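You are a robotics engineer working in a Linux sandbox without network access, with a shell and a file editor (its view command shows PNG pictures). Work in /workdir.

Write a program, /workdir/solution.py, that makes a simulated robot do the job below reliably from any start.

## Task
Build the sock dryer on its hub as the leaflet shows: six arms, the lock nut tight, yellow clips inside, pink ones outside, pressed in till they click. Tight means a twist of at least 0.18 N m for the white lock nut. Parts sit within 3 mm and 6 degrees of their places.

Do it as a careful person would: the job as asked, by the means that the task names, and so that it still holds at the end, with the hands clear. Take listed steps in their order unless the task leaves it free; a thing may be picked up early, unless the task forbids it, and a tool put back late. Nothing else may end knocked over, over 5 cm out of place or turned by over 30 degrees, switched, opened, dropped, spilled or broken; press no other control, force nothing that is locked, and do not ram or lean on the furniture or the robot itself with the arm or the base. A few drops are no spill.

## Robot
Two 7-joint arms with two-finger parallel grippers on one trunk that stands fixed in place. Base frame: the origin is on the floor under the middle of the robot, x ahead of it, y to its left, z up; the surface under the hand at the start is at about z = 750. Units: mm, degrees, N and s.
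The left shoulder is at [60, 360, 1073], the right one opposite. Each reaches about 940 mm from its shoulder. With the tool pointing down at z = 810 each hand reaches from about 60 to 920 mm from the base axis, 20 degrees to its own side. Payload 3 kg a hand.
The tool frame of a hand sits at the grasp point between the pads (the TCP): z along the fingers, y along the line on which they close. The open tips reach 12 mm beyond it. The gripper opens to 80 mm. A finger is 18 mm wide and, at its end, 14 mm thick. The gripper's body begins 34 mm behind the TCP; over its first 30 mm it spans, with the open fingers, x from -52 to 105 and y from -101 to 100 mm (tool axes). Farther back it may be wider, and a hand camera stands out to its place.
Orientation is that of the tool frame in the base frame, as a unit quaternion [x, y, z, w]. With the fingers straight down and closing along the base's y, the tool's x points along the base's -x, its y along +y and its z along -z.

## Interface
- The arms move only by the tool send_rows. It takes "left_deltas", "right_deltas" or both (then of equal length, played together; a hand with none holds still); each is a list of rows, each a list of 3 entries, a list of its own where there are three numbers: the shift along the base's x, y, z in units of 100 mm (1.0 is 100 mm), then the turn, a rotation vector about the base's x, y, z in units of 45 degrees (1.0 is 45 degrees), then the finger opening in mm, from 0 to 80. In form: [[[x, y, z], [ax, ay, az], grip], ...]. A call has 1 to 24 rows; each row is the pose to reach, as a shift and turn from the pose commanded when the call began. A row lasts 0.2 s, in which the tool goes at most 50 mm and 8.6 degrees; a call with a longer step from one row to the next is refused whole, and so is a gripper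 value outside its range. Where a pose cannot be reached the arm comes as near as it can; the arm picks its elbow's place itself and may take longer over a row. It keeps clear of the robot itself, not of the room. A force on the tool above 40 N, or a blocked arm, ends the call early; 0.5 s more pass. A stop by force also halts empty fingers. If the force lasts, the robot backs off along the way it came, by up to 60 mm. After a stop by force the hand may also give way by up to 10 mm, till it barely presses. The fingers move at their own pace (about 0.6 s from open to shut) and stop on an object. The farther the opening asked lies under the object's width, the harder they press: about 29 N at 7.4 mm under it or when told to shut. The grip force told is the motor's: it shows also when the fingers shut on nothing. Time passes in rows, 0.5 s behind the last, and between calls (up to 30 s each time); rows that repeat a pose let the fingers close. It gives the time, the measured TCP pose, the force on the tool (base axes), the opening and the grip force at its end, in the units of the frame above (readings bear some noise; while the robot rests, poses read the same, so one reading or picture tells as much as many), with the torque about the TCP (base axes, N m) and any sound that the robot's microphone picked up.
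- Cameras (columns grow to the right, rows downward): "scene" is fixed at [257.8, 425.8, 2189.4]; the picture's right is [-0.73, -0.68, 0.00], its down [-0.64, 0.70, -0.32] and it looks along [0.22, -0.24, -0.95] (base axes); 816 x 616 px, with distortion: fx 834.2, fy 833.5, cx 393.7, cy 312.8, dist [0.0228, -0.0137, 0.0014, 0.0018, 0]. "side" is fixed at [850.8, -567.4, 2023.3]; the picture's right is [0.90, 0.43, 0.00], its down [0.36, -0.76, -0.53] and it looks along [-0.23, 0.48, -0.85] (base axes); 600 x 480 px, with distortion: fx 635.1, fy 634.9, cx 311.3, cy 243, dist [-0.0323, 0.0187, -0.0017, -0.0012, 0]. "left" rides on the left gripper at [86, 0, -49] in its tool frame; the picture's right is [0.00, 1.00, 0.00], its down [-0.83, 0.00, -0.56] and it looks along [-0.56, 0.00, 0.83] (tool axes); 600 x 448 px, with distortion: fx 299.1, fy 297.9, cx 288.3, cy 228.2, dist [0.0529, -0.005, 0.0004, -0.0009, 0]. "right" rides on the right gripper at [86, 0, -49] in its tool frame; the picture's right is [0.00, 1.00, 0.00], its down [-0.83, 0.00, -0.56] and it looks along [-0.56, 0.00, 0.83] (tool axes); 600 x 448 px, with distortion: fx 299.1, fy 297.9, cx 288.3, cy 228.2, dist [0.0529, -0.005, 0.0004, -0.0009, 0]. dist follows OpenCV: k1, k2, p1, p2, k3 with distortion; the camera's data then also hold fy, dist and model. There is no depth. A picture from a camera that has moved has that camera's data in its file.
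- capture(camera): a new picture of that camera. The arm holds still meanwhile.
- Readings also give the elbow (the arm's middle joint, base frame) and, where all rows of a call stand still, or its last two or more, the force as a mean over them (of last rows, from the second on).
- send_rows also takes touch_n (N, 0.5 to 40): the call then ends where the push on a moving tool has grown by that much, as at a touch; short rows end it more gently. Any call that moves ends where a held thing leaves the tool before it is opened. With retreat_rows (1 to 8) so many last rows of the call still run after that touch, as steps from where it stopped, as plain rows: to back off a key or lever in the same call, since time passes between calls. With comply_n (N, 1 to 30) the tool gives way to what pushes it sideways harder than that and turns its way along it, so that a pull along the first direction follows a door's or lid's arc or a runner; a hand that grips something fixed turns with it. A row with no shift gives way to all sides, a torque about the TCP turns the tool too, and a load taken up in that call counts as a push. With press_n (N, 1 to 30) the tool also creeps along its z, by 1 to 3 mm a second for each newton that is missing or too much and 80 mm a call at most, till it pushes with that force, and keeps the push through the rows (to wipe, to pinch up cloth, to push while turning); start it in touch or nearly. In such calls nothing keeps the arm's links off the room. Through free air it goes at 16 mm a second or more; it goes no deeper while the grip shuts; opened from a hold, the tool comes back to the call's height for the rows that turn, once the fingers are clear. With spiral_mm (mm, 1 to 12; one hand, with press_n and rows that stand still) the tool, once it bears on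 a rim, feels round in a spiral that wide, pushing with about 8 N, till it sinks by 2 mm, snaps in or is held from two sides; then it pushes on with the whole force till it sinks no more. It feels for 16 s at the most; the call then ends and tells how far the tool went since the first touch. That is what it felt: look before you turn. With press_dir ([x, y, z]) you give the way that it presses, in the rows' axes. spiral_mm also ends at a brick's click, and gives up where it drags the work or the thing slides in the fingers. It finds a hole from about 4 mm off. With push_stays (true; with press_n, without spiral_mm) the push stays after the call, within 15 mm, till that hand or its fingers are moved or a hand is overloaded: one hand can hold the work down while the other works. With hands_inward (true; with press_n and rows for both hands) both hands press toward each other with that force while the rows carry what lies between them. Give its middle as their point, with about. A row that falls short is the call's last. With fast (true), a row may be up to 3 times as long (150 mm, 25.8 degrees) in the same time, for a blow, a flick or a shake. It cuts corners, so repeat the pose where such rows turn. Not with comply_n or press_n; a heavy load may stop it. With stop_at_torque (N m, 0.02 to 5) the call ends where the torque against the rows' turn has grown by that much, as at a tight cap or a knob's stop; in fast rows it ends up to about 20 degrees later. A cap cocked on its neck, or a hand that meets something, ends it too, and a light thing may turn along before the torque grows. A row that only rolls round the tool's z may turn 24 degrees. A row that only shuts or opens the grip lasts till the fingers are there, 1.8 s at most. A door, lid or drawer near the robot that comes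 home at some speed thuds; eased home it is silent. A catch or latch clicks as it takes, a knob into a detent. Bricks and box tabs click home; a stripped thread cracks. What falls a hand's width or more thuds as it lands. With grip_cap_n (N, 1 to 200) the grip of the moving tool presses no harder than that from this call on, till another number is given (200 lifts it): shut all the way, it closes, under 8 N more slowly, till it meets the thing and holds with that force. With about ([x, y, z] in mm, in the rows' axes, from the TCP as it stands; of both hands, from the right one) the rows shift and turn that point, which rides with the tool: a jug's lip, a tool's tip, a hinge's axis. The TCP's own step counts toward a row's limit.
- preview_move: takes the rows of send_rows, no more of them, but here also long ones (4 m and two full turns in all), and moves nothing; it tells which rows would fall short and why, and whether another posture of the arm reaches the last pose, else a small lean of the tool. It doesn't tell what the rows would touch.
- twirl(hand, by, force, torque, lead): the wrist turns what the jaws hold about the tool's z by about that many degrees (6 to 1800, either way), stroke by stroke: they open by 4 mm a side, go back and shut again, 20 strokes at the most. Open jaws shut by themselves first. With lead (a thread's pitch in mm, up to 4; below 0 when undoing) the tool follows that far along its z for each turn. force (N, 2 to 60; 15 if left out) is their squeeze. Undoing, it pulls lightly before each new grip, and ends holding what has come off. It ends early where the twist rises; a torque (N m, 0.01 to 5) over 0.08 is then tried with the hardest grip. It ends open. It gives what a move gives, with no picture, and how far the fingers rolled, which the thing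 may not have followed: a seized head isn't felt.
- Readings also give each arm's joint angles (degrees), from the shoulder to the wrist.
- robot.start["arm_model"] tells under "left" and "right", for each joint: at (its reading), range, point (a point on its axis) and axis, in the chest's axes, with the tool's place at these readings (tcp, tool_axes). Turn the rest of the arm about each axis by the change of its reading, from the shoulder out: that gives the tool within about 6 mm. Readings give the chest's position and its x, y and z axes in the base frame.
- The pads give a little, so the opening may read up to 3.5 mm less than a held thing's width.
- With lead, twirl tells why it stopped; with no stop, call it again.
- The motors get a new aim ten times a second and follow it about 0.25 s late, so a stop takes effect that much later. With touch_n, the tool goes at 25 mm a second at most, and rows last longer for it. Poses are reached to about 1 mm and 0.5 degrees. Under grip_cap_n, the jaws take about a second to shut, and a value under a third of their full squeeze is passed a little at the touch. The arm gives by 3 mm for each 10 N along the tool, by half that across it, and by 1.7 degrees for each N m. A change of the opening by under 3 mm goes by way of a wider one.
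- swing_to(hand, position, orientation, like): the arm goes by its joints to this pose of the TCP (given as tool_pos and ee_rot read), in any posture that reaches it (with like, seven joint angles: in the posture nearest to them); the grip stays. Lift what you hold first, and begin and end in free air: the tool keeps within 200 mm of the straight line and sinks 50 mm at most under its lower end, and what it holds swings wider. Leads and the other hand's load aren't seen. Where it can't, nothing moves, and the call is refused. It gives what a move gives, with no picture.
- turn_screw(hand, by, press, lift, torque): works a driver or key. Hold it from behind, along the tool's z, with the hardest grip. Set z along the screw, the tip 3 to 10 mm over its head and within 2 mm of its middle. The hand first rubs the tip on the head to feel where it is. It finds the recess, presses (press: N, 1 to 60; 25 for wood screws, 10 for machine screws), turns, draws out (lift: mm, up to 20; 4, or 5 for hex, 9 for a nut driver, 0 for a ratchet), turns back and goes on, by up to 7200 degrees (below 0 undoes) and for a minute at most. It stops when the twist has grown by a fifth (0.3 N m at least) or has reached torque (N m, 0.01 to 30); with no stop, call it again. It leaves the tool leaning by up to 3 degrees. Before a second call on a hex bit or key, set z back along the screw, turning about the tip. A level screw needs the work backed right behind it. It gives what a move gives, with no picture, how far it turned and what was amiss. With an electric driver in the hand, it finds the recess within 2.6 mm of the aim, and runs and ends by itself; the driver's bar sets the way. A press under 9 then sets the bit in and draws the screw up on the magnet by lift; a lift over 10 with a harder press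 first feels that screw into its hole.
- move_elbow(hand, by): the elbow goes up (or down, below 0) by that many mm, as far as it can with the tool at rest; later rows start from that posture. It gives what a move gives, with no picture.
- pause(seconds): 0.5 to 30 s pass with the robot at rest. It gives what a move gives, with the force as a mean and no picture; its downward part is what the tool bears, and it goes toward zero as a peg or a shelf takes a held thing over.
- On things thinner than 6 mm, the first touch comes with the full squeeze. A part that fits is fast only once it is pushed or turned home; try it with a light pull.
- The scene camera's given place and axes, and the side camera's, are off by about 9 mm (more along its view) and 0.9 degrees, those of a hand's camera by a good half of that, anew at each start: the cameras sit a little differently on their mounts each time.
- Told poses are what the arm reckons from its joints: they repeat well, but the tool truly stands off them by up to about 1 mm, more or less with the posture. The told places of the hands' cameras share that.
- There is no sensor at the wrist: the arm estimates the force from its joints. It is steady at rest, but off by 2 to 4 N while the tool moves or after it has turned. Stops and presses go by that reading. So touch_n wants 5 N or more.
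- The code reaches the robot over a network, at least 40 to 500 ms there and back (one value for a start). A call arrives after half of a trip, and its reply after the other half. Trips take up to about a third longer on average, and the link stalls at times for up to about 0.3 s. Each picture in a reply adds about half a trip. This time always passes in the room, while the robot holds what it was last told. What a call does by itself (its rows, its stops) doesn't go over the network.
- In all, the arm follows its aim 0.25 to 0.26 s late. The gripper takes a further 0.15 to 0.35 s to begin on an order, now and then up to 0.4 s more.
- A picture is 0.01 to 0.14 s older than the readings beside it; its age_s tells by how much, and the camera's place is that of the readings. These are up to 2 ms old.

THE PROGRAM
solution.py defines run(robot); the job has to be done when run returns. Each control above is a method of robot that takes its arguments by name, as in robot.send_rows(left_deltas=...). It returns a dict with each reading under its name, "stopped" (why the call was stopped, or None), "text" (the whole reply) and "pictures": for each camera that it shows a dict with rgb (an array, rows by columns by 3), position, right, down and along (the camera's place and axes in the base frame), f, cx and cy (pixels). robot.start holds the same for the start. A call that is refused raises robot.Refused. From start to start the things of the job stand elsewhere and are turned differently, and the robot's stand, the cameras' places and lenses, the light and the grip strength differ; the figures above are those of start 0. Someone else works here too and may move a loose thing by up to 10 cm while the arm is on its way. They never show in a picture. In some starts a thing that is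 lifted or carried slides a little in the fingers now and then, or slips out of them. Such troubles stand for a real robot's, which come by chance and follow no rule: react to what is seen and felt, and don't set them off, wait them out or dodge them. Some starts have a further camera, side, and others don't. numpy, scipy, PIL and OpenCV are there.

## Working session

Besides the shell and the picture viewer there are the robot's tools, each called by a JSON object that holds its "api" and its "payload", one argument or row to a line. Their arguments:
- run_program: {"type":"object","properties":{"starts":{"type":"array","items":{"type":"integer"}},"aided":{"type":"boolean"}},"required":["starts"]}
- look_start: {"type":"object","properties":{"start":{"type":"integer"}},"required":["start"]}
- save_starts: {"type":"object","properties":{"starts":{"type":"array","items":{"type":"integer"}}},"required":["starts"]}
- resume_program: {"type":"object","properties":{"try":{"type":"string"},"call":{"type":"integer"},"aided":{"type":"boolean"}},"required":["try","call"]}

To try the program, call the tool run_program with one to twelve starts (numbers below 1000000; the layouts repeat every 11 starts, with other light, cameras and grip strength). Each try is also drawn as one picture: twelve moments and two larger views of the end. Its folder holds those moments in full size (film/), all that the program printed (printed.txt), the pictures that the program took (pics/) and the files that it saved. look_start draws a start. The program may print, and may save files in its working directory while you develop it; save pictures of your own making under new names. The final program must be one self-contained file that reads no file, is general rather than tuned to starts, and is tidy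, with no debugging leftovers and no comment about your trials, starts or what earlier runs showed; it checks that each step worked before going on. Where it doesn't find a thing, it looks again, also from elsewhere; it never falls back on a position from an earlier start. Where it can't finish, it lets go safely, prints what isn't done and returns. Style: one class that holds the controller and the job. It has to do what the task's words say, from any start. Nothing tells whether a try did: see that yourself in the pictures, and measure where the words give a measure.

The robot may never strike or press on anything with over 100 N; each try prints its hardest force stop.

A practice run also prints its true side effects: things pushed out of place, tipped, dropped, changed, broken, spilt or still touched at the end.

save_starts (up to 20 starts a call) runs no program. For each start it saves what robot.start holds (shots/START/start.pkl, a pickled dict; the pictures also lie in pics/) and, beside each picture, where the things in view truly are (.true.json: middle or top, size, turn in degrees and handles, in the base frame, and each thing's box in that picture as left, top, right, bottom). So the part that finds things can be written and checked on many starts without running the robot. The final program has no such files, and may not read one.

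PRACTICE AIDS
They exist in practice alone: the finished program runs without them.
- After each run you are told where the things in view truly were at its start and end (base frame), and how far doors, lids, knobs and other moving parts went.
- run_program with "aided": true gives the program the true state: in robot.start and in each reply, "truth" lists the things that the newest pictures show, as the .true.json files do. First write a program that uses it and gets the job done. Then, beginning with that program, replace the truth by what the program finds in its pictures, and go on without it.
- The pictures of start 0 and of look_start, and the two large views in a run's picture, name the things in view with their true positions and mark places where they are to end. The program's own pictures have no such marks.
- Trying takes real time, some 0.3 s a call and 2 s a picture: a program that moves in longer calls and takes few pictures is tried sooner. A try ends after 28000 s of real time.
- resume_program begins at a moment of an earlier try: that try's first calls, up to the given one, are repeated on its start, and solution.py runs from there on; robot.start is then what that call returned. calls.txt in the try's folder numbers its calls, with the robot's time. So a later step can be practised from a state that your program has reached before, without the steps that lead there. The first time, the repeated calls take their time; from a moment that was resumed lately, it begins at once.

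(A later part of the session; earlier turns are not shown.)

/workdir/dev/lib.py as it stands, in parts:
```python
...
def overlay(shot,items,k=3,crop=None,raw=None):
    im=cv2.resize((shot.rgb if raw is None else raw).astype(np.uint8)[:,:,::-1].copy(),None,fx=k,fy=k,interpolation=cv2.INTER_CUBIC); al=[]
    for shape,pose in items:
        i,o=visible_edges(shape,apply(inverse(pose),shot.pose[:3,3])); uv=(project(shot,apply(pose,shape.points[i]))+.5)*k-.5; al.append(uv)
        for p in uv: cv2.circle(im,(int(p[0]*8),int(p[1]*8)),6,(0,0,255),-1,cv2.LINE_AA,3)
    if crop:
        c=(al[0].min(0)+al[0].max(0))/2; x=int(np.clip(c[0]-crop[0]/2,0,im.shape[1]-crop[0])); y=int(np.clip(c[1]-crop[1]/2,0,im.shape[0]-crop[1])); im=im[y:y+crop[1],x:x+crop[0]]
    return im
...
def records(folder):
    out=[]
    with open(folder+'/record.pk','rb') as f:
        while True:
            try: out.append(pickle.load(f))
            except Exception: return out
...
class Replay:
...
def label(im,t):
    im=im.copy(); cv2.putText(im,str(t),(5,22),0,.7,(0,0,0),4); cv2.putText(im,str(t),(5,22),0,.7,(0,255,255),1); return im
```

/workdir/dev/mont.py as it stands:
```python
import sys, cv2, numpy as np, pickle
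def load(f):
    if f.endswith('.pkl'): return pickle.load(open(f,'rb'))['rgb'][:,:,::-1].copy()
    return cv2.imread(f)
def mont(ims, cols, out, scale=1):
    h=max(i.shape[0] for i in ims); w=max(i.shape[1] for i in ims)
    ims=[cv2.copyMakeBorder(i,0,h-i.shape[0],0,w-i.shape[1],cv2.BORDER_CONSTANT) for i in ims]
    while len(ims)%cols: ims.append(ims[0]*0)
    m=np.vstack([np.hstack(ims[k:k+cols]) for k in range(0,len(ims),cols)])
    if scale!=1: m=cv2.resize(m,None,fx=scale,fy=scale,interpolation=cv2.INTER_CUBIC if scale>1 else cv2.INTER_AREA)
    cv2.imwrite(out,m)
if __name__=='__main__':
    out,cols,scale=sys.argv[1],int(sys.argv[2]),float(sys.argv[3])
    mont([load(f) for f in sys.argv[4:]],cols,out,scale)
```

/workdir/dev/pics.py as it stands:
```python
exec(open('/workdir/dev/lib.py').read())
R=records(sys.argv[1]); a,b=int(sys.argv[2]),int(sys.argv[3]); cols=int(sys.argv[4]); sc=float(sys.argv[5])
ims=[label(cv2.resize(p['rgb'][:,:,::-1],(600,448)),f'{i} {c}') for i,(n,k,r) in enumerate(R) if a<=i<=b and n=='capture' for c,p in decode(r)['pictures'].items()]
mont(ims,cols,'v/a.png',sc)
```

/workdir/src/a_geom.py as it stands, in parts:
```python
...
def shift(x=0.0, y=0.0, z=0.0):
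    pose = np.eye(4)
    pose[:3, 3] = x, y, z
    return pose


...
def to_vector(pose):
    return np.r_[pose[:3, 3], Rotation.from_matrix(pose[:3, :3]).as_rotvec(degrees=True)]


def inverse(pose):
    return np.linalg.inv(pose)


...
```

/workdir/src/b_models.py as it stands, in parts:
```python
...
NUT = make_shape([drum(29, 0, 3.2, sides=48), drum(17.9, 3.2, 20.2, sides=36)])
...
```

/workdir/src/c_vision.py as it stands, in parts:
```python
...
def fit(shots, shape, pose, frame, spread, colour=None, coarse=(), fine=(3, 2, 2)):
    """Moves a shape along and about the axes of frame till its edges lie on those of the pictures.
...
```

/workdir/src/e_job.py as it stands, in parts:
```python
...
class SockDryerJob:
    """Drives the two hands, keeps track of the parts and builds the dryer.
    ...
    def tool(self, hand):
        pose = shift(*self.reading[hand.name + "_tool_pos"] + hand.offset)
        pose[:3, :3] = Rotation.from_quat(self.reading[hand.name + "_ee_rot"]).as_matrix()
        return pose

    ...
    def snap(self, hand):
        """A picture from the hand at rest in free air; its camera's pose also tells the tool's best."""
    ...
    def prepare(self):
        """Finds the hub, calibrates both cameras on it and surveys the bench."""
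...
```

View /workdir/v/a.png

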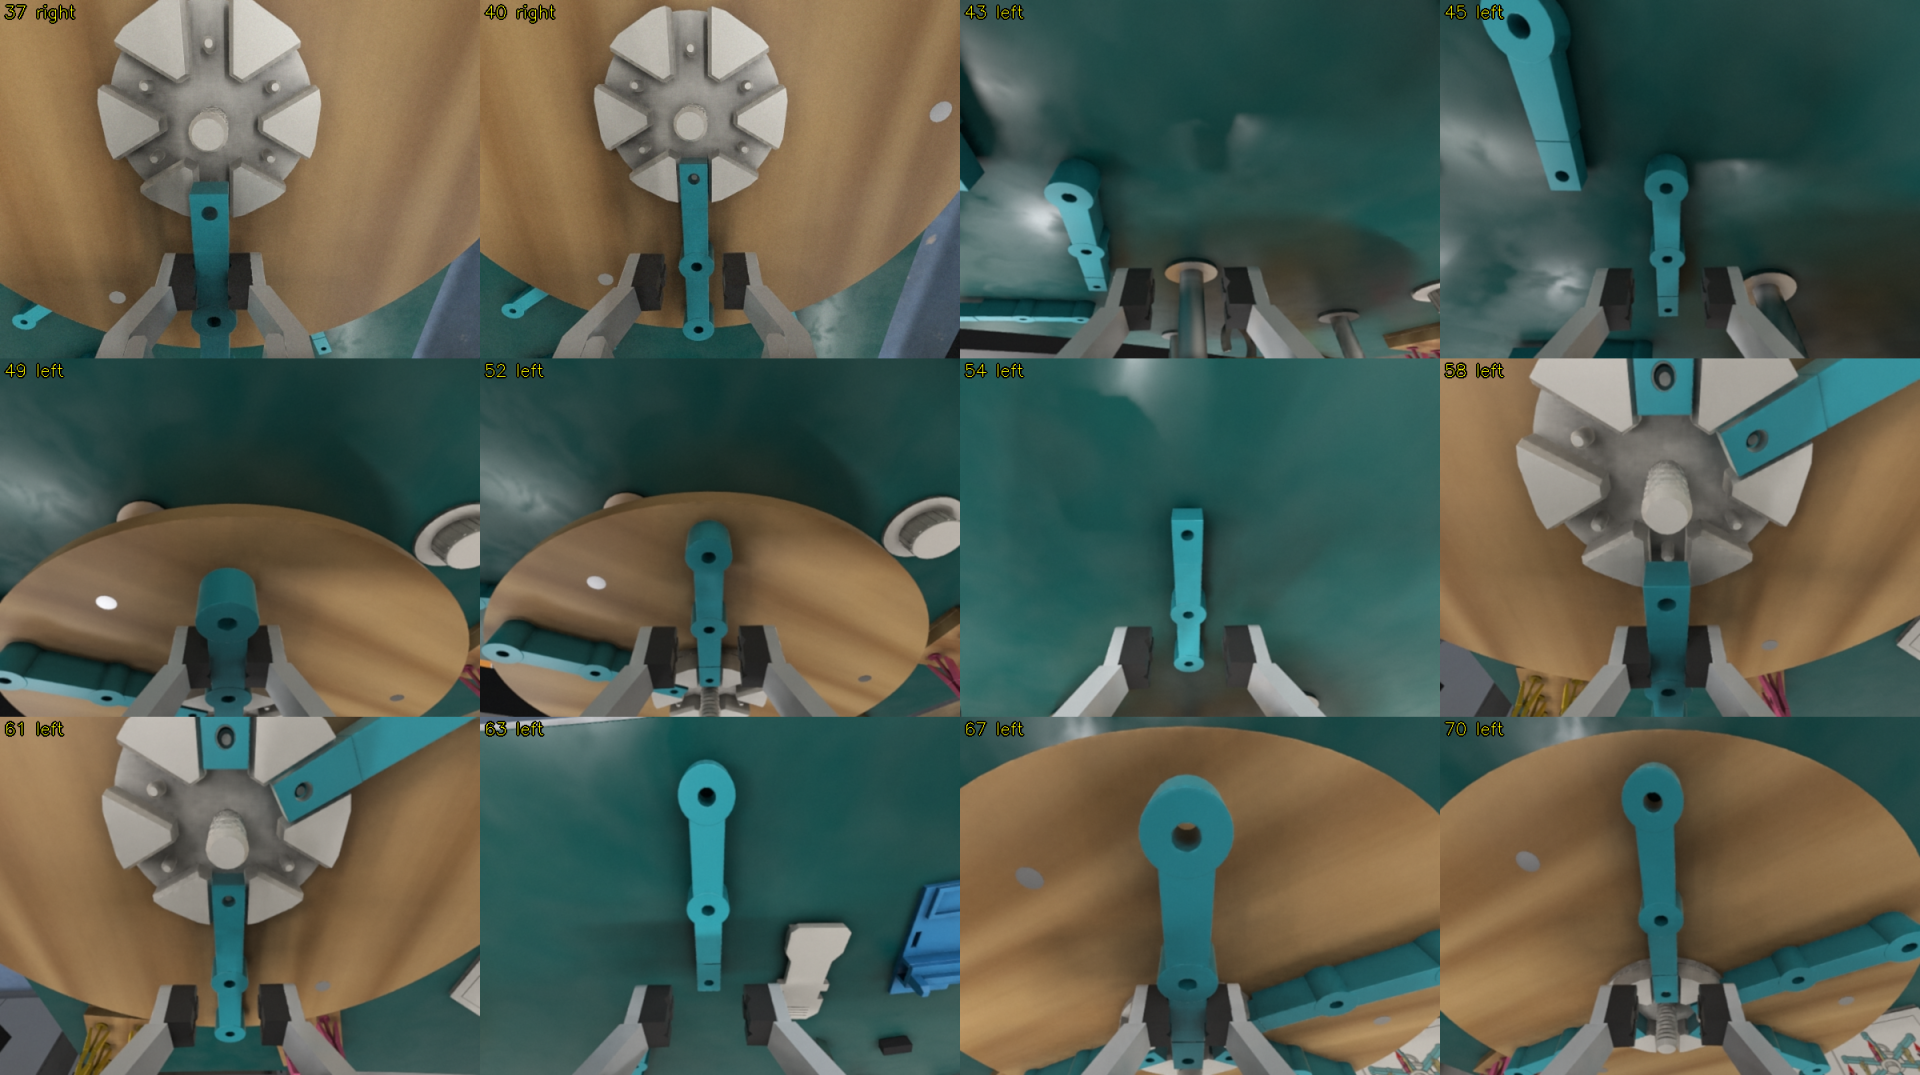

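```bash
cd /workdir && cat > dev/trk.py <<'E'
exec(open('dev/lib.py').read())
R=records(sys.argv[1]); hub=np.array(eval(sys.argv[2]))
last=None
for i,(n,k,r) in enumerate(R):
    if 'truth' in r and n=='capture':
        A=sorted([(round(t['yaw']),int(t['centre'][0]-hub[0]),int(t['centre'][1]-hub[1])) for t in r['truth'] if 'arm' in t['name'] and 830<t['centre'][2]<840])
        if A and (last is None or not set(A)<=set(last)): print(i,R[i-1][0],A); last=A
E
python3 dev/trk.py runs/008_start1 "(520,50)"; python3 dev/trk.py runs/008_start6 "(570,-50)"; python3 - <<'E'
exec(open('/workdir/dev/lib.py').read())
R=records('runs/008_start6')
for i in (66,68,69): 
    n,k,r=R[i]; print(i,n,{a:(np.round(np.array([[*d[0],*d[1],d[2]] for d in b])*[100,100,100,45,45,45,1],1)[-4:].tolist() if 'deltas' in a else b) for a,b in k.items()}); print(r['text'])
print(R[70][2]['truth'][0])
E
```

```text
39 send_rows [(-90, 0, -84)]
49 send_rows [(-150, -73, -42), (-90, 0, -84)]
60 send_rows [(-150, -73, -42), (-90, 0, -84), (-30, 74, -42)]
70 send_rows [(-150, -73, -42), (-90, 0, -84), (-29, 74, -42), (30, 74, 41)]
79 send_rows [(-150, -73, -42), (-90, 0, -84), (-29, 74, -42), (29, 74, 41), (90, 1, 84)]
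88 send_rows [(-150, -73, -42), (-90, 0, -84), (-30, 74, -42), (29, 74, 41), (90, 1, 84), (150, -72, 43)]
98 twirl [(-150, -73, -42), (-90, 0, -84), (-29, 73, -42), (29, 73, 41), (90, 1, 84), (150, -73, 42)]
100 twirl [(-150, -73, -42), (-90, 0, -84), (-29, 73, -42), (30, 73, 41), (89, 0, 84), (150, -73, 42)]
102 twirl [(-150, -73, -43), (-90, 0, -84), (-29, 73, -42), (30, 73, 41), (90, 0, 84), (150, -73, 42)]
104 twirl [(-149, -73, -43), (-90, 0, -85), (-29, 73, -42), (30, 73, 41), (90, 0, 83), (150, -73, 42)]
108 twirl [(-149, -73, -43), (-90, 0, -85), (-29, 73, -42), (30, 73, 41), (91, 0, 83), (151, -73, 41)]
110 twirl [(-147, -71, -46), (-88, 3, -85), (-27, 75, -39), (33, 71, 44), (93, -3, 83), (153, -75, 39)]
231 send_rows [(-148, -73, -45), (-89, 1, -85), (-28, 74, -41), (32, 71, 43), (92, -2, 83), (152, -74, 40)]
337 send_rows [(-147, -71, -45), (-88, 3, -84), (-27, 75, -39), (33, 71, 45), (93, -3, 84), (153, -74, 39)]
40 send_rows [(90, 0, 85)]
52 send_rows [(30, 74, 42), (90, 0, 85)]
61 send_rows [(-90, 1, -84), (30, 74, 42), (90, 0, 85)]
70 send_rows [(-90, 1, -84), (30, 73, 42), (90, 0, 84), (152, -75, 40)]
208 send_rows [(-90, 1, -84), (-30, 73, -42), (30, 73, 42), (90, 0, 84), (152, -74, 40)]
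403 twirl [(-90, 0, -84), (-30, 73, -42), (30, 73, 42), (90, 0, 84), (151, -73, 41)]
405 twirl [(-89, 0, -84), (-30, 73, -43), (30, 73, 42), (91, 0, 84), (151, -73, 42)]
407 twirl [(-89, 0, -85), (-30, 73, -43), (30, 73, 42), (91, 0, 84), (151, -73, 42)]
409 twirl [(-90, 1, -85), (-30, 74, -43), (30, 73, 42), (91, 0, 84), (151, -73, 41)]
411 twirl [(-89, 1, -84), (-30, 72, -41), (30, 72, 43), (90, -1, 85), (151, -74, 42)]
413 twirl [(-88, 3, -84), (-29, 74, -42), (32, 71, 44), (92, -3, 84), (152, -74, 40)]
522 send_rows [(-88, 3, -84), (-29, 74, -41), (32, 72, 44), (92, -3, 84), (152, -74, 40)]
531 send_rows [(-88, 2, -85), (-29, 74, -42), (32, 72, 43), (92, -2, 84), (152, -74, 40)]
549 send_rows [(-88, 2, -84), (-29, 74, -41), (31, 72, 44), (92, -2, 85), (152, -74, 41)]
564 send_rows [(-89, 1, -84), (-28, 74, -40), (30, 74, 42), (92, -2, 85), (150, -73, 43)]
66 send_rows {'left_deltas': [[59.5, -344.3, 75.0, -0.0, 0.0, -21.2, 0.0], [66.5, -384.8, 75.0, -0.0, 0.0, -23.7, 0.0], [69.9, -405.1, 75.0, -0.0, 0.0, -24.9, 0.0], [69.9, -405.1, 56.0, -0.0, 0.0, -24.9, 0.0]]}
time_s: 162.1
left_tool_pos: [515.2, -19.2, 863.1]
left_ee_rot: [0.258, 0.966, 0.002, 0.003]
left_ft_force: [-0.4, -0.9, 0.8]
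left_wrist_torque: [0.31, -0.05, -0.02]
left_opening: 13.2
left_finger_force: 31.6
left_joint angles: [79.8, 32.2, -41.0, 116.9, 31.1, 41.8, -10.5]
left_elbow: [152.0, 151.8, 1307.1]
right_tool_pos: [289.8, -379.7, 1189.9]
right_ee_rot: [0.001, 1.0, 0.0, 0.0]
right_ft_force: [4.2, 0.6, 2.3]
right_wrist_torque: [-0.22, 0.51, -0.37]
right_opening: 26.4
right_finger_force: 0.0
right_joint angles: [15.7, -63.0, -11.7, 148.3, -10.4, 94.1, 9.7]
right_elbow: [-170.9, -441.9, 1288.0]
left joints allow a turn about the tool's z of: [250.0, -150.0]
chest position: [-0.1, -0.1, 1073.0]
chest axes: [[1.0, -0.0001, 0.0001], [0.0001, 1.0, 0.0], [-0.0001, 0.0, 1.0]]
68 send_rows {'left_deltas': [[0.4, 0.7, -15.6, -0.3, 0.3, 0.2, 0.0], [0.4, 0.7, -17.9, -0.3, 0.3, 0.2, 0.0], [0.4, 0.7, -20.2, -0.3, 0.3, 0.2, 0.0], [0.4, 0.7, -21.3, -0.3, 0.3, 0.2, 0.0]], 'touch_n': 11}
time_s: 165.7
left_tool_pos: [516.2, -18.5, 844.2]
left_ee_rot: [0.258, 0.966, -0.001, -0.001]
left_ft_force: [-1.3, 0.4, 4.1]
left_wrist_torque: [-0.06, 0.04, 0.06]
left_opening: 13.2
left_finger_force: 31.5
left_joint angles: [78.7, 34.7, -39.8, 116.2, 34.1, 41.1, -12.7]
left_elbow: [157.0, 142.9, 1297.2]
right_tool_pos: [289.9, -379.6, 1189.9]
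right_ee_rot: [0.001, 1.0, 0.0, 0.0]
right_ft_force: [3.2, 1.3, 2.4]
right_wrist_torque: [-0.32, 0.4, -0.32]
right_opening: 26.4
right_finger_force: 0.0
right_joint angles: [15.7, -63.0, -11.7, 148.3, -10.4, 94.1, 9.7]
right_elbow: [-170.9, -442.1, 1288.9]
left joints allow a turn about the tool's z of: [250.0, -150.0]
chest position: [-0.1, -0.1, 1073.0]
chest axes: [[1.0, 0.0, 0.0001], [0.0, 1.0, 0.0], [-0.0001, 0.0, 1.0]]
69 send_rows {'left_deltas': [[0.0, 0.0, 7.0, 0.0, -0.0, 0.0, 26.0], [0.0, 0.0, 19.0, 0.0, -0.0, 0.0, 26.0], [0.0, 0.0, 31.0, 0.0, -0.0, 0.0, 26.0], [0.0, 0.0, 37.0, 0.0, -0.0, 0.0, 26.0]]}
time_s: 167.9
left_tool_pos: [515.7, -17.7, 878.9]
left_ee_rot: [0.258, 0.966, -0.001, -0.001]
left_ft_force: [1.5, 0.0, -0.5]
left_wrist_torque: [-0.15, 0.12, -0.18]
left_opening: 26.4
left_finger_force: 0.1
left_joint angles: [80.7, 30.5, -42.5, 116.9, 30.1, 43.8, -10.2]
left_elbow: [149.0, 159.0, 1314.0]
right_tool_pos: [290.0, -379.6, 1189.9]
right_ee_rot: [0.001, 1.0, 0.0, 0.0]
right_ft_force: [2.5, 0.9, 2.2]
right_wrist_torque: [-0.23, 0.33, -0.31]
right_opening: 26.4
right_finger_force: 0.0
right_joint angles: [15.7, -63.0, -11.7, 148.3, -10.4, 94.1, 9.7]
right_elbow: [-170.9, -442.1, 1288.9]
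left joints allow a turn about the tool's z of: [250.0, -150.0]
chest position: [0.0, -0.1, 1073.0]
chest axes: [[1.0, 0.0, 0.0], [0.0, 1.0, 0.0], [0.0, 0.0, 1.0]]
{'name': 'teal dryer arm', 'centre': [583.0, 310.0, 758.0], 'size': [126.0, 21.0, 16.0], 'yaw': -20.0, 'tilt': 0, 'foot_top_z': [750.0, 766.0]}
```

```bash
cd /workdir && python3 dev/pics.py runs/008_start1 89 114 4 0.8; grep -v "found\|\] look\|elbow\|  now" runs/008_start1/printed.txt | cut -c1-230 | sed -n '/PLAN lock/,$p' | head -120
```

```text
[88 190s] PLAN lock nut right [ 670. -108.] -> [520.  50.] seat site (0, 0, 15) lean 0 skew 0 cost 29 29
[91 198s]   hover [-0.17  0.11  0.   -0.   -0.    0.  ] d 132.92 known True
[92 202s]   grip 35.1 26.3 [-1.7  1.5  1.4] [-0.22  0.29 -0.77  0.14 -0.39 -0.11]
[95 206s]   load [-0.52  0.03  1.16  0.04  0.75 -0.01] score 0.74
[95 206s]   goal [ 0.37  0.29 -0.01] score 0.76
    [96] send_rows: stopped in row 11 (right hand): the force on the tool changed by as much as was asked; the commanded pose now lies on the row's line, as far along as the tool got | stopped in row 11 (right hand): the force on 
[96 209s]   insert [-0.19  0.83 -1.29] F [1.8 1.2 3.2] 
    [97] twirl: None | fingers rolled: 360.0 | strokes: 3
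[97 230s]   twirl [519.8   49.9  875.67] 54.4 [-1.   3.6  3.2] [-0.57, -0.49, 0.02] [ 56.5  27.3 -15.4 112.7  11.5  41.2  78.9]
    [99] twirl: None | fingers rolled: 360.0 | strokes: 3
[99 260s]   twirl [520.1   48.9  874.57] 54.4 [1.2 3.1 2.9] [-0.58, -0.26, -0.05] [ 56.7  27.4 -15.8 112.9  12.1  40.8  78.8]
    [101] twirl: None | fingers rolled: 360.0 | strokes: 3
[101 292s]   twirl [521.    48.2  873.37] 54.4 [-0.1  2.3  4.5] [-0.53, -0.37, -0.1] [ 56.7  27.4 -15.9 113.2  12.5  40.2  78.2]
    [103] twirl: None | fingers rolled: 360.0 | strokes: 3
[103 322s]   twirl [520.1   49.   871.97] 54.4 [-0.4  2.3  4.7] [-0.43, -0.44, 0.04] [ 56.5  27.5 -15.5 113.3  12.   39.9  78.5]
    [105] twirl: None | fingers rolled: 360.0 | strokes: 3
[105 353s]   twirl [520.3   48.5  871.97] 54.4 [2.2 3.2 3.6] [-0.75, -0.23, -0.03] [ 55.6  27.6 -14.7 112.8  11.9  40.8  78.5]
    [107] twirl: None | fingers rolled: 360.0 | strokes: 3
[107 383s]   twirl [519.7   49.8  869.77] 54.0 [0.6 3.7 3.8] [-0.62, -0.39, -0.11] [ 55.8  27.7 -14.7 113.1  12.1  40.   78.5]
    [109] twirl: the twist at the wrist rose to the torque asked for | fingers rolled: 18.0 | strokes: 2 | stopped: the twist at the wrist rose to the torque asked for
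[109 397s]   twirl [519.9   50.   869.77] 54.0 [1.5 3.7 5.5] [-0.77, -0.29, 0.02] [ 58.3  28.2 -17.4 112.9  14.3  40.4  95.4]
[112 398s]   confirm [ 0.  0. -0.] score 0.0
Trouble: a lock nut does not sit in its place.
    [136] send_rows: None | right hand out of reach, approached as far as the arm can: row 17 (row 17: the arm would meet the other arm; short by 9.0 mm and 1.0 degrees)
Trouble: the right hand did not get through: out of reach.
    [157] send_rows: None | right hand out of reach, approached as far as the arm can: row 16 (row 16: the arm would meet the other arm; short by 30.0 mm and 4.0 degrees)
Trouble: the right hand did not get through: out of reach.
[177 500s]    again pink clip [ 549. -215.  766.   -0.    0.  178.] score 0.52 view 1.0 d 496 moved [0.98 0.94]
    [179] send_rows: None | right hand out of reach, approached as far as the arm can: row 16 (row 16: the arm would meet the other arm; short by 11.0 mm and 2.0 degrees)
Trouble: the right hand did not get through: out of reach.
    [200] send_rows: None | right hand out of reach, approached as far as the arm can: row 17 (row 17: the arm would meet the other arm; short by 22.0 mm and 1.0 degrees)
Trouble: the right hand did not get through: out of reach.
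    [221] send_rows: None | right hand out of reach, approached as far as the arm can: row 10 (row 10: the arm would meet the other arm; short by 32.0 mm and 3.0 degrees)
Trouble: the right hand did not get through: out of reach.
[221 580s] PLAN yellow clip right [ 417. -129.] -> [448.  93.] seat site (0, 0, 44) lean 12 skew 0 cost 34 35
[223 584s]   hover [ 0.1  -0.08  0.02  0.09 -0.   -0.44] d 146.37 known True
[224 588s]   grip 11.8 26.3 [-0.4 -0.2  0.3] [ 0.79  0.09 -0.2  -0.08  0.06 -0.4 ]
[227 592s]   load [-0.69 -0.06  0.43  0.11 -0.05  0.03] score 0.92
[227 592s]   goal [-0.14  0.22 -0.19] score 0.15
    [228] send_rows: stopped in row 9 (right hand): the force on the tool changed by as much as was asked; the commanded pose now lies on the row's line, as far along as the tool got | stopped in row 9 (right hand): the force on t
[228 595s]   insert [ 0.04 -0.95  9.2 ] F [-4.3 -1.3 -6.1] 
    [229] send_rows: stopped in row 2 (right hand): it sank and bears again, or is held from two sides; the commanded pose is now the measured one | the right tool went since the first touch: [-2.9, -2.0, -8.9] | heard: snap | sto
[229 600s]   insert [-2.76 -2.85  0.4 ] F [-5.3 -0.4 -6.1] snap
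[231 602s]   confirm [-0.41 -0.62 -0.11] score 0.18
Trouble: a yellow clip does not sit in its place.
    [254] send_rows: None | right hand out of reach, approached as far as the arm can: row 10 (row 10: the arm would meet the other arm; short by 25.0 mm and 2.0 degrees)
Trouble: the right hand did not get through: out of reach.
    [287] send_rows: None | left hand out of reach, approached as far as the arm can: row 3 (row 3: the arm would meet the other arm; short by 25.0 mm and 0.0 degrees)
Trouble: the left hand did not get through: out of reach.
    [288] send_rows: None | left hand out of reach, approached as far as the arm can: row 1 (row 1: the arm would meet the other arm; short by 18.0 mm and 2.0 degrees)
Trouble: the left hand did not get through: out of reach.
    [289] send_rows: None | left hand out of reach, approached as far as the arm can: row 1 (row 1: the arm would meet the other arm; short by 15.0 mm and 3.0 degrees)
Trouble: the left hand did not get through: out of reach.
    [290] send_rows: None | left hand out of reach, approached as far as the arm can: row 1 (row 1: the arm would meet the other arm; short by 22.0 mm and 2.0 degrees)
Trouble: the left hand did not get through: out of reach.
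    [291] send_rows: None | left hand out of reach, approached as far as the arm can: row 1 (row 1: the arm would meet the other arm; short by 17.0 mm and 3.0 degrees)
Trouble: the left hand did not get through: out of reach.
    [292] send_rows: None | left hand out of reach, approached as far as the arm can: row 1 (row 1: the arm would meet the other arm; short by 21.0 mm and 1.0 degrees)
Trouble: the left hand did not get through: out of reach.
    [293] send_rows: None | left hand out of reach, approached as far as the arm can: row 1 (row 1: the arm would meet the other arm; short by 21.0 mm and 2.0 degrees)
Trouble: the left hand did not get through: out of reach.
[327 762s] PLAN yellow clip left [ 374. -143.] -> [595.  92.] seat site (0, 0, 38) lean 12 skew 0 cost 19 19
[329 768s]   hover [-0.02  0.14 -0.   -0.01 -0.    0.05] d 136.67 known True
[330 772s]   grip 11.8 25.9 [-1.8  0.1  0.5] [0.21 0.4  0.14 0.22 0.06 0.2 ]
[333 776s]   load [-1.01 -0.03  0.25  0.    0.38  0.  ] score 0.88
[333 776s]   goal [0.14 0.9  0.9 ] score 0.3
    [334] send_rows: stopped in row 8 (left hand): the force on the tool changed by as much as was asked; the commanded pose now lies on the row's line, as far along as the tool got | stopped in row 8 (left hand): the force on the
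[334 778s]   insert [ 0.17 -0.49  8.86] F [-0.2  2.4  1.4] 
    [335] send_rows: stopped in row 2 (left hand): it sank and bears again, or is held from two sides; the commanded pose is now the measured one | the left tool went since the first touch: [-3.8, 3.7, -8.9] | heard: snap | stoppe
[335 788s]   insert [-3.33  2.91 -0.04] F [0.3 1.8 1.3] snap
[337 790s]   confirm [-1.32 -1.99 -0.38] score 0.14
Trouble: a yellow clip does not sit in its place.
[345 801s]    again yellow clip [ 389. -238.  766.   -0.    0.   47.] score 0.54 view 0.73 d 484 moved [15.28 23.67]
[374 861s]    again yellow clip [ 388. -240.  766.   -0.    0.   40.] score 0.27 view 1.0 d 264 moved [1.61 7.  ]
    [376] send_rows: None | left hand out of reach, approached as far as the arm can: row 18 (row 18: the arm would meet the other arm; short by 8.0 mm and 2.0 degrees)
Trouble: the left hand did not get through: out of reach.
    [413] send_rows: None | left hand out of reach, approached as far as the arm can: row 14 (row 14: the arm would meet the other arm; short by 5.0 mm and 1.0 degrees)
Trouble: the left hand did not get through: out of reach.
    [450] send_rows: None | left hand out of reach, approached as far as the arm can: row 5 (row 5: the arm would meet the other arm; short by 28.0 mm and 3.0 degrees)
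Trouble: the left hand did not get through: out of reach.
    [487] send_rows: None | left hand out of reach, approached as far as the arm can: row 15 (row 15: the arm would meet the other arm; short by 8.0 mm and 1.0 degrees)
Trouble: the left hand did not get through: out of reach.
[495 1093s]    again yellow clip [ 429. -171.  766.   -0.   -0.   12.] score 0.36 view 0.67 d 429 moved [2.19 4.43]
    [525] send_rows: None | left hand out of reach, approached as far as the arm can: row 21 (row 21: the arm would meet the other arm; short by 17.0 mm and 4.0 degrees)
Trouble: the left hand did not get through: out of reach.
    [566] send_rows: None | left hand out of reach, approached as far as the arm can: row 15 (row 15: the arm would meet the other arm; short by 13.0 mm and 2.0 degrees)
Trouble: the left hand did not get through: out of reach.
[566 1235s] PLAN pink clip left [ 594. -208.] -> [403. 119.] seat site (0, 0, 38) lean 12 skew 0 cost 19 20
    [567] send_rows: None | left hand out of reach, approached as far as the arm can: row 1 (row 1: the arm would meet the other arm; short by 11.0 mm and 3.0 degrees)
Trouble: the left hand did not get through: out of reach.
[567 1238s] PLAN pink clip left [ 594. -208.] -> [403. 119.] seat site (0, 0, 38) lean 12 skew 0 cost 19 20
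    [568] send_rows: None | left hand out of reach, approached as far as the arm can: row 1 (row 1: the arm would meet the other arm; short by 12.0 mm and 3.0 degrees)
Trouble: the left hand did not get through: out of reach.
[568 1240s] PLAN pink clip left [ 594. -208.] -> [403. 119.] seat site (0, 0, 38) lean 12 skew 0 cost 19 20
    [569] send_rows: None | left hand out of reach, approached as far as the arm can: row 1 (row 1: the arm would meet the other arm; short by 12.0 mm and 3.0 degrees)
Trouble: the left hand did not get through: out of reach.
[569 1242s] PLAN pink clip left [ 594. -208.] -> [403. 119.] seat site (0, 0, 38) lean 12 skew 0 cost 19 20
    [570] send_rows: None | left hand out of reach, approached as far as the arm can: row 1 (row 1: the arm would meet the other arm; short by 12.0 mm and 3.0 degrees)
Trouble: the left hand did not get through: out of reach.
[570 1244s] PLAN pink clip left [ 594. -208.] -> [403. 119.] seat site (0, 0, 38) lean 12 skew 0 cost 19 20
    [571] send_rows: None | left hand out of reach, approached as far as the arm can: row 1 (row 1: the arm would meet the other arm; short by 12.0 mm and 3.0 degrees)
Trouble: the left hand did not get through: out of reach.
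[571 1246s] PLAN pink clip left [ 594. -208.] -> [403. 119.] seat site (0, 0, 38) lean 12 skew 0 cost 19 20
    [572] send_rows: None | left hand out of reach, approached as far as the arm can: row 1 (row 1: the arm would meet the other arm; short by 12.0 mm and 3.0 degrees)
Trouble: the left hand did not get through: out of reach.
[572 1248s] PLAN pink clip left [ 594. -208.] -> [403. 119.] seat site (0, 0, 38) lean 12 skew 0 cost 19 20
    [573] send_rows: None | left hand out of reach, approached as far as the arm can: row 1 (row 1: the arm would meet the other arm; short by 12.0 mm and 3.0 degrees)
Trouble: the left hand did not get through: out of reach.
[573 1250s] PLAN pink clip left [ 594. -208.] -> [403. 119.] seat site (0, 0, 38) lean 12 skew 0 cost 19 20
    [574] send_rows: None | left hand out of reach, approached as far as the arm can: row 1 (row 1: the arm would meet the other arm; short by 12.0 mm and 3.0 degrees)
Trouble: the left hand did not get through: out of reach.
[574 1252s] PLAN pink clip left [ 594. -208.] -> [403. 119.] seat site (0, 0, 38) lean 12 skew 0 cost 19 20
    [575] send_rows: None | left hand out of reach, approached as far as the arm can: row 1 (row 1: the arm would meet the other arm; short by 12.0 mm and 3.0 degrees)
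Trouble: the left hand did not get through: out of reach.
[575 1254s] PLAN pink clip left [ 594. -208.] -> [403. 119.] seat site (0, 0, 38) lean 12 skew 0 cost 19 20
    [576] send_rows: None | left hand out of reach, approached as far as the arm can: row 1 (row 1: the arm would meet the other arm; short by 12.0 mm and 3.0 degrees)
Trouble: the left hand did not get through: out of reach.
[576 1257s] PLAN pink clip left [ 594. -208.] -> [403. 119.] seat site (0, 0, 38) lean 12 skew 0 cost 19 20
    [577] send_rows: None | left hand out of reach, approached as far as the arm can: row 1 (row 1: the arm would meet the other arm; short by 12.0 mm and 3.0 degrees)
Trouble: the left hand did not get through: out of reach.
```

View /workdir/v/a.png

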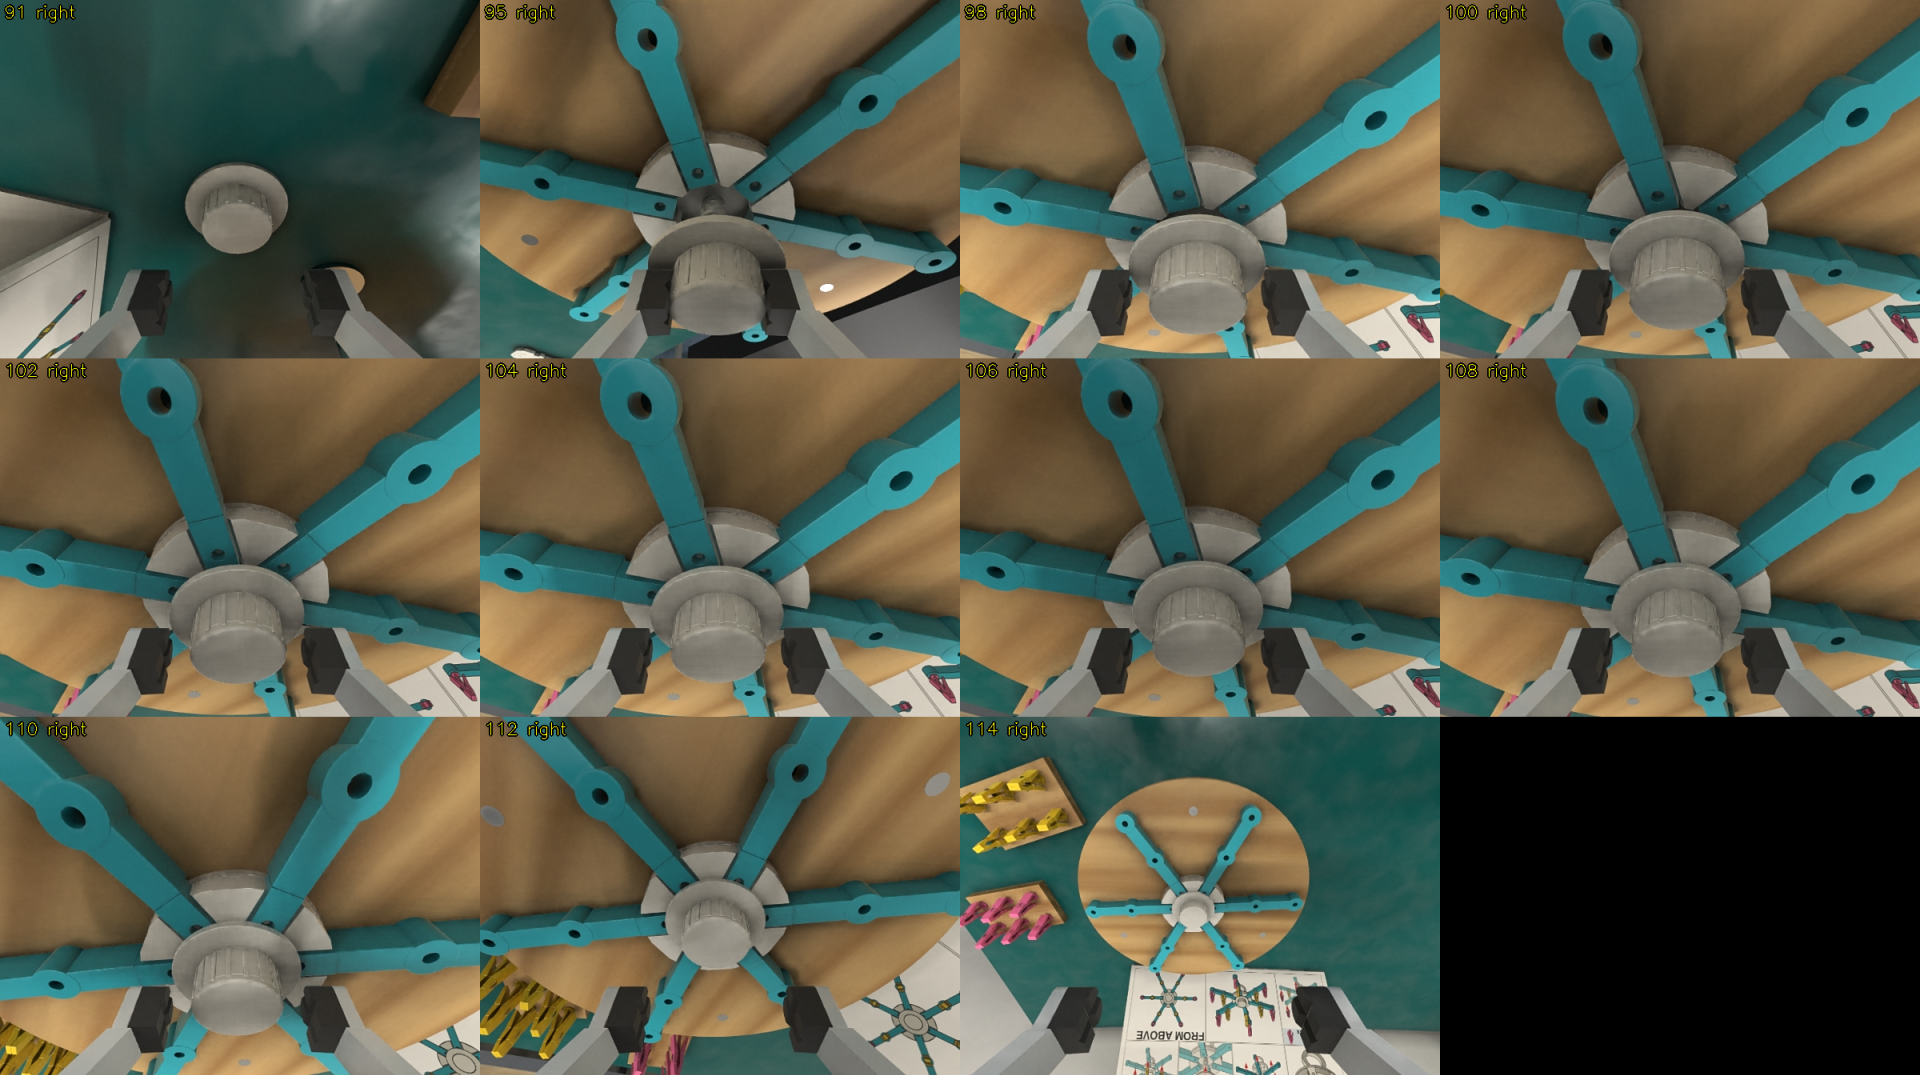

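```bash
cd /workdir && cat >> dev/lib.py <<'E'
def calib(folder):
    """The job after prepare(), cached."""
    f=folder+'/calib.pk'
    if not os.path.exists(f):
        job=SockDryerJob(Replay(folder)); job.log=lambda *a:None; job.prepare()
        pickle.dump(dict(jig=job.jig,leaflet=job.leaflet,hands=[{k:getattr(h,k) for k in ('casts','offset','bias','mount','camera','calibrated')} for h in job.hands]),open(f,'wb'))
    c=pickle.load(open(f,'rb')); job=SockDryerJob(Replay(folder)); job.jig,job.leaflet=c['jig'],c['leaflet']
    for h,d in zip(job.hands,c['hands']): vars(h).update(d)
    return job
def shot_at(job,i):
    R=job.robot.rec; assert R[i][0]=='capture',R[i][0]
    j=i
    while R[j][0]=='capture' or 'refused' in R[j][2] or 'time_s' not in R[j][2]: j-=1
    job.reading=R[j][2]; job.robot.count=i-1
    return job.snap(job.hands[R[i][1]['camera']=='right'])
E
python3 - <<'E'
exec(open('/workdir/dev/lib.py').read())
ims=[]
for folder,idx in (('runs/008_start1',(98,100,102,104,106,108,110,112)),('runs/008_start6',(403,405,407,409,411,413,415))):
    job=calib(folder)
    for i in idx:
        if job.robot.rec[i][0]!='capture': print(i,'no'); continue
        s=shot_at(job,i); best=[]
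        for z in np.arange(14,34,2):
            P=job.jig@shift(z=z); p,a=fit([s],NUT,P,P,(.5,.5,3,1,1,.01),fine=(3,2,2)); best.append((a,p))
        a,p=max(best,key=lambda b:b[0]); print(i,to_vector(inverse(job.jig)@p),round(a,2),'tool',s.tool[2,3].round(1),job.robot.rec[i-1][2].get('fingers rolled'))
        if i in(98,110,112,413): ims.append(label(overlay(s,[(NUT,p)],3,(640,560)),i))
mont(ims,2,'v/a.png',1)
E
```

```text
98 [ 1.02 -0.08 27.6   0.   -0.71  0.  ] 0.77 tool 875.7 360.0
100 [ 0.9  -0.5  25.26 -0.24 -0.34  0.  ] 0.7 tool 874.7 360.0
102 [ 0.29 -0.4  23.33 -0.27  1.34  0.  ] 0.72 tool 873.5 360.0
104 [ 0.27 -0.17 21.06 -0.34  1.36  0.  ] 0.72 tool 872.1 360.0
106 [ 0.79 -0.38 17.82 -0.14 -0.67  0.  ] 0.76 tool 871.8 360.0
108 [ 0.55 -0.3  15.61 -0.14 -0.69  0.  ] 0.77 tool 870.0 360.0
110 [ 0.68 -0.55 15.4  -0.17 -0.56 -0.  ] 0.77 tool 869.8 18.0
112 [ 0.57 -0.43 15.33 -0.13 -0.67 -0.  ] 0.73 tool 906.1 None
403 [ 0.8   0.13 27.92  0.26 -0.43 -0.  ] 0.7 tool 875.0 360.0
405 [ 0.29  0.02 25.46 -0.26  0.34 -0.  ] 0.7 tool 873.1 360.0
407 [ 0.41  0.4  22.77  0.45 -0.36 -0.  ] 0.76 tool 871.6 360.0
409 [ 0.65  0.41 20.29  0.19 -0.24 -0.  ] 0.76 tool 870.8 360.0
411 [-0.28  0.64 17.81  0.34  0.38  0.  ] 0.74 tool 870.0 360.0
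413 [ 0.48  0.4  15.27  0.26 -0.35 -0.  ] 0.77 tool 869.0 333.0
415 [ 0.45  0.05 15.25  0.03 -0.3  -0.  ] 0.83 tool 904.8 None
```

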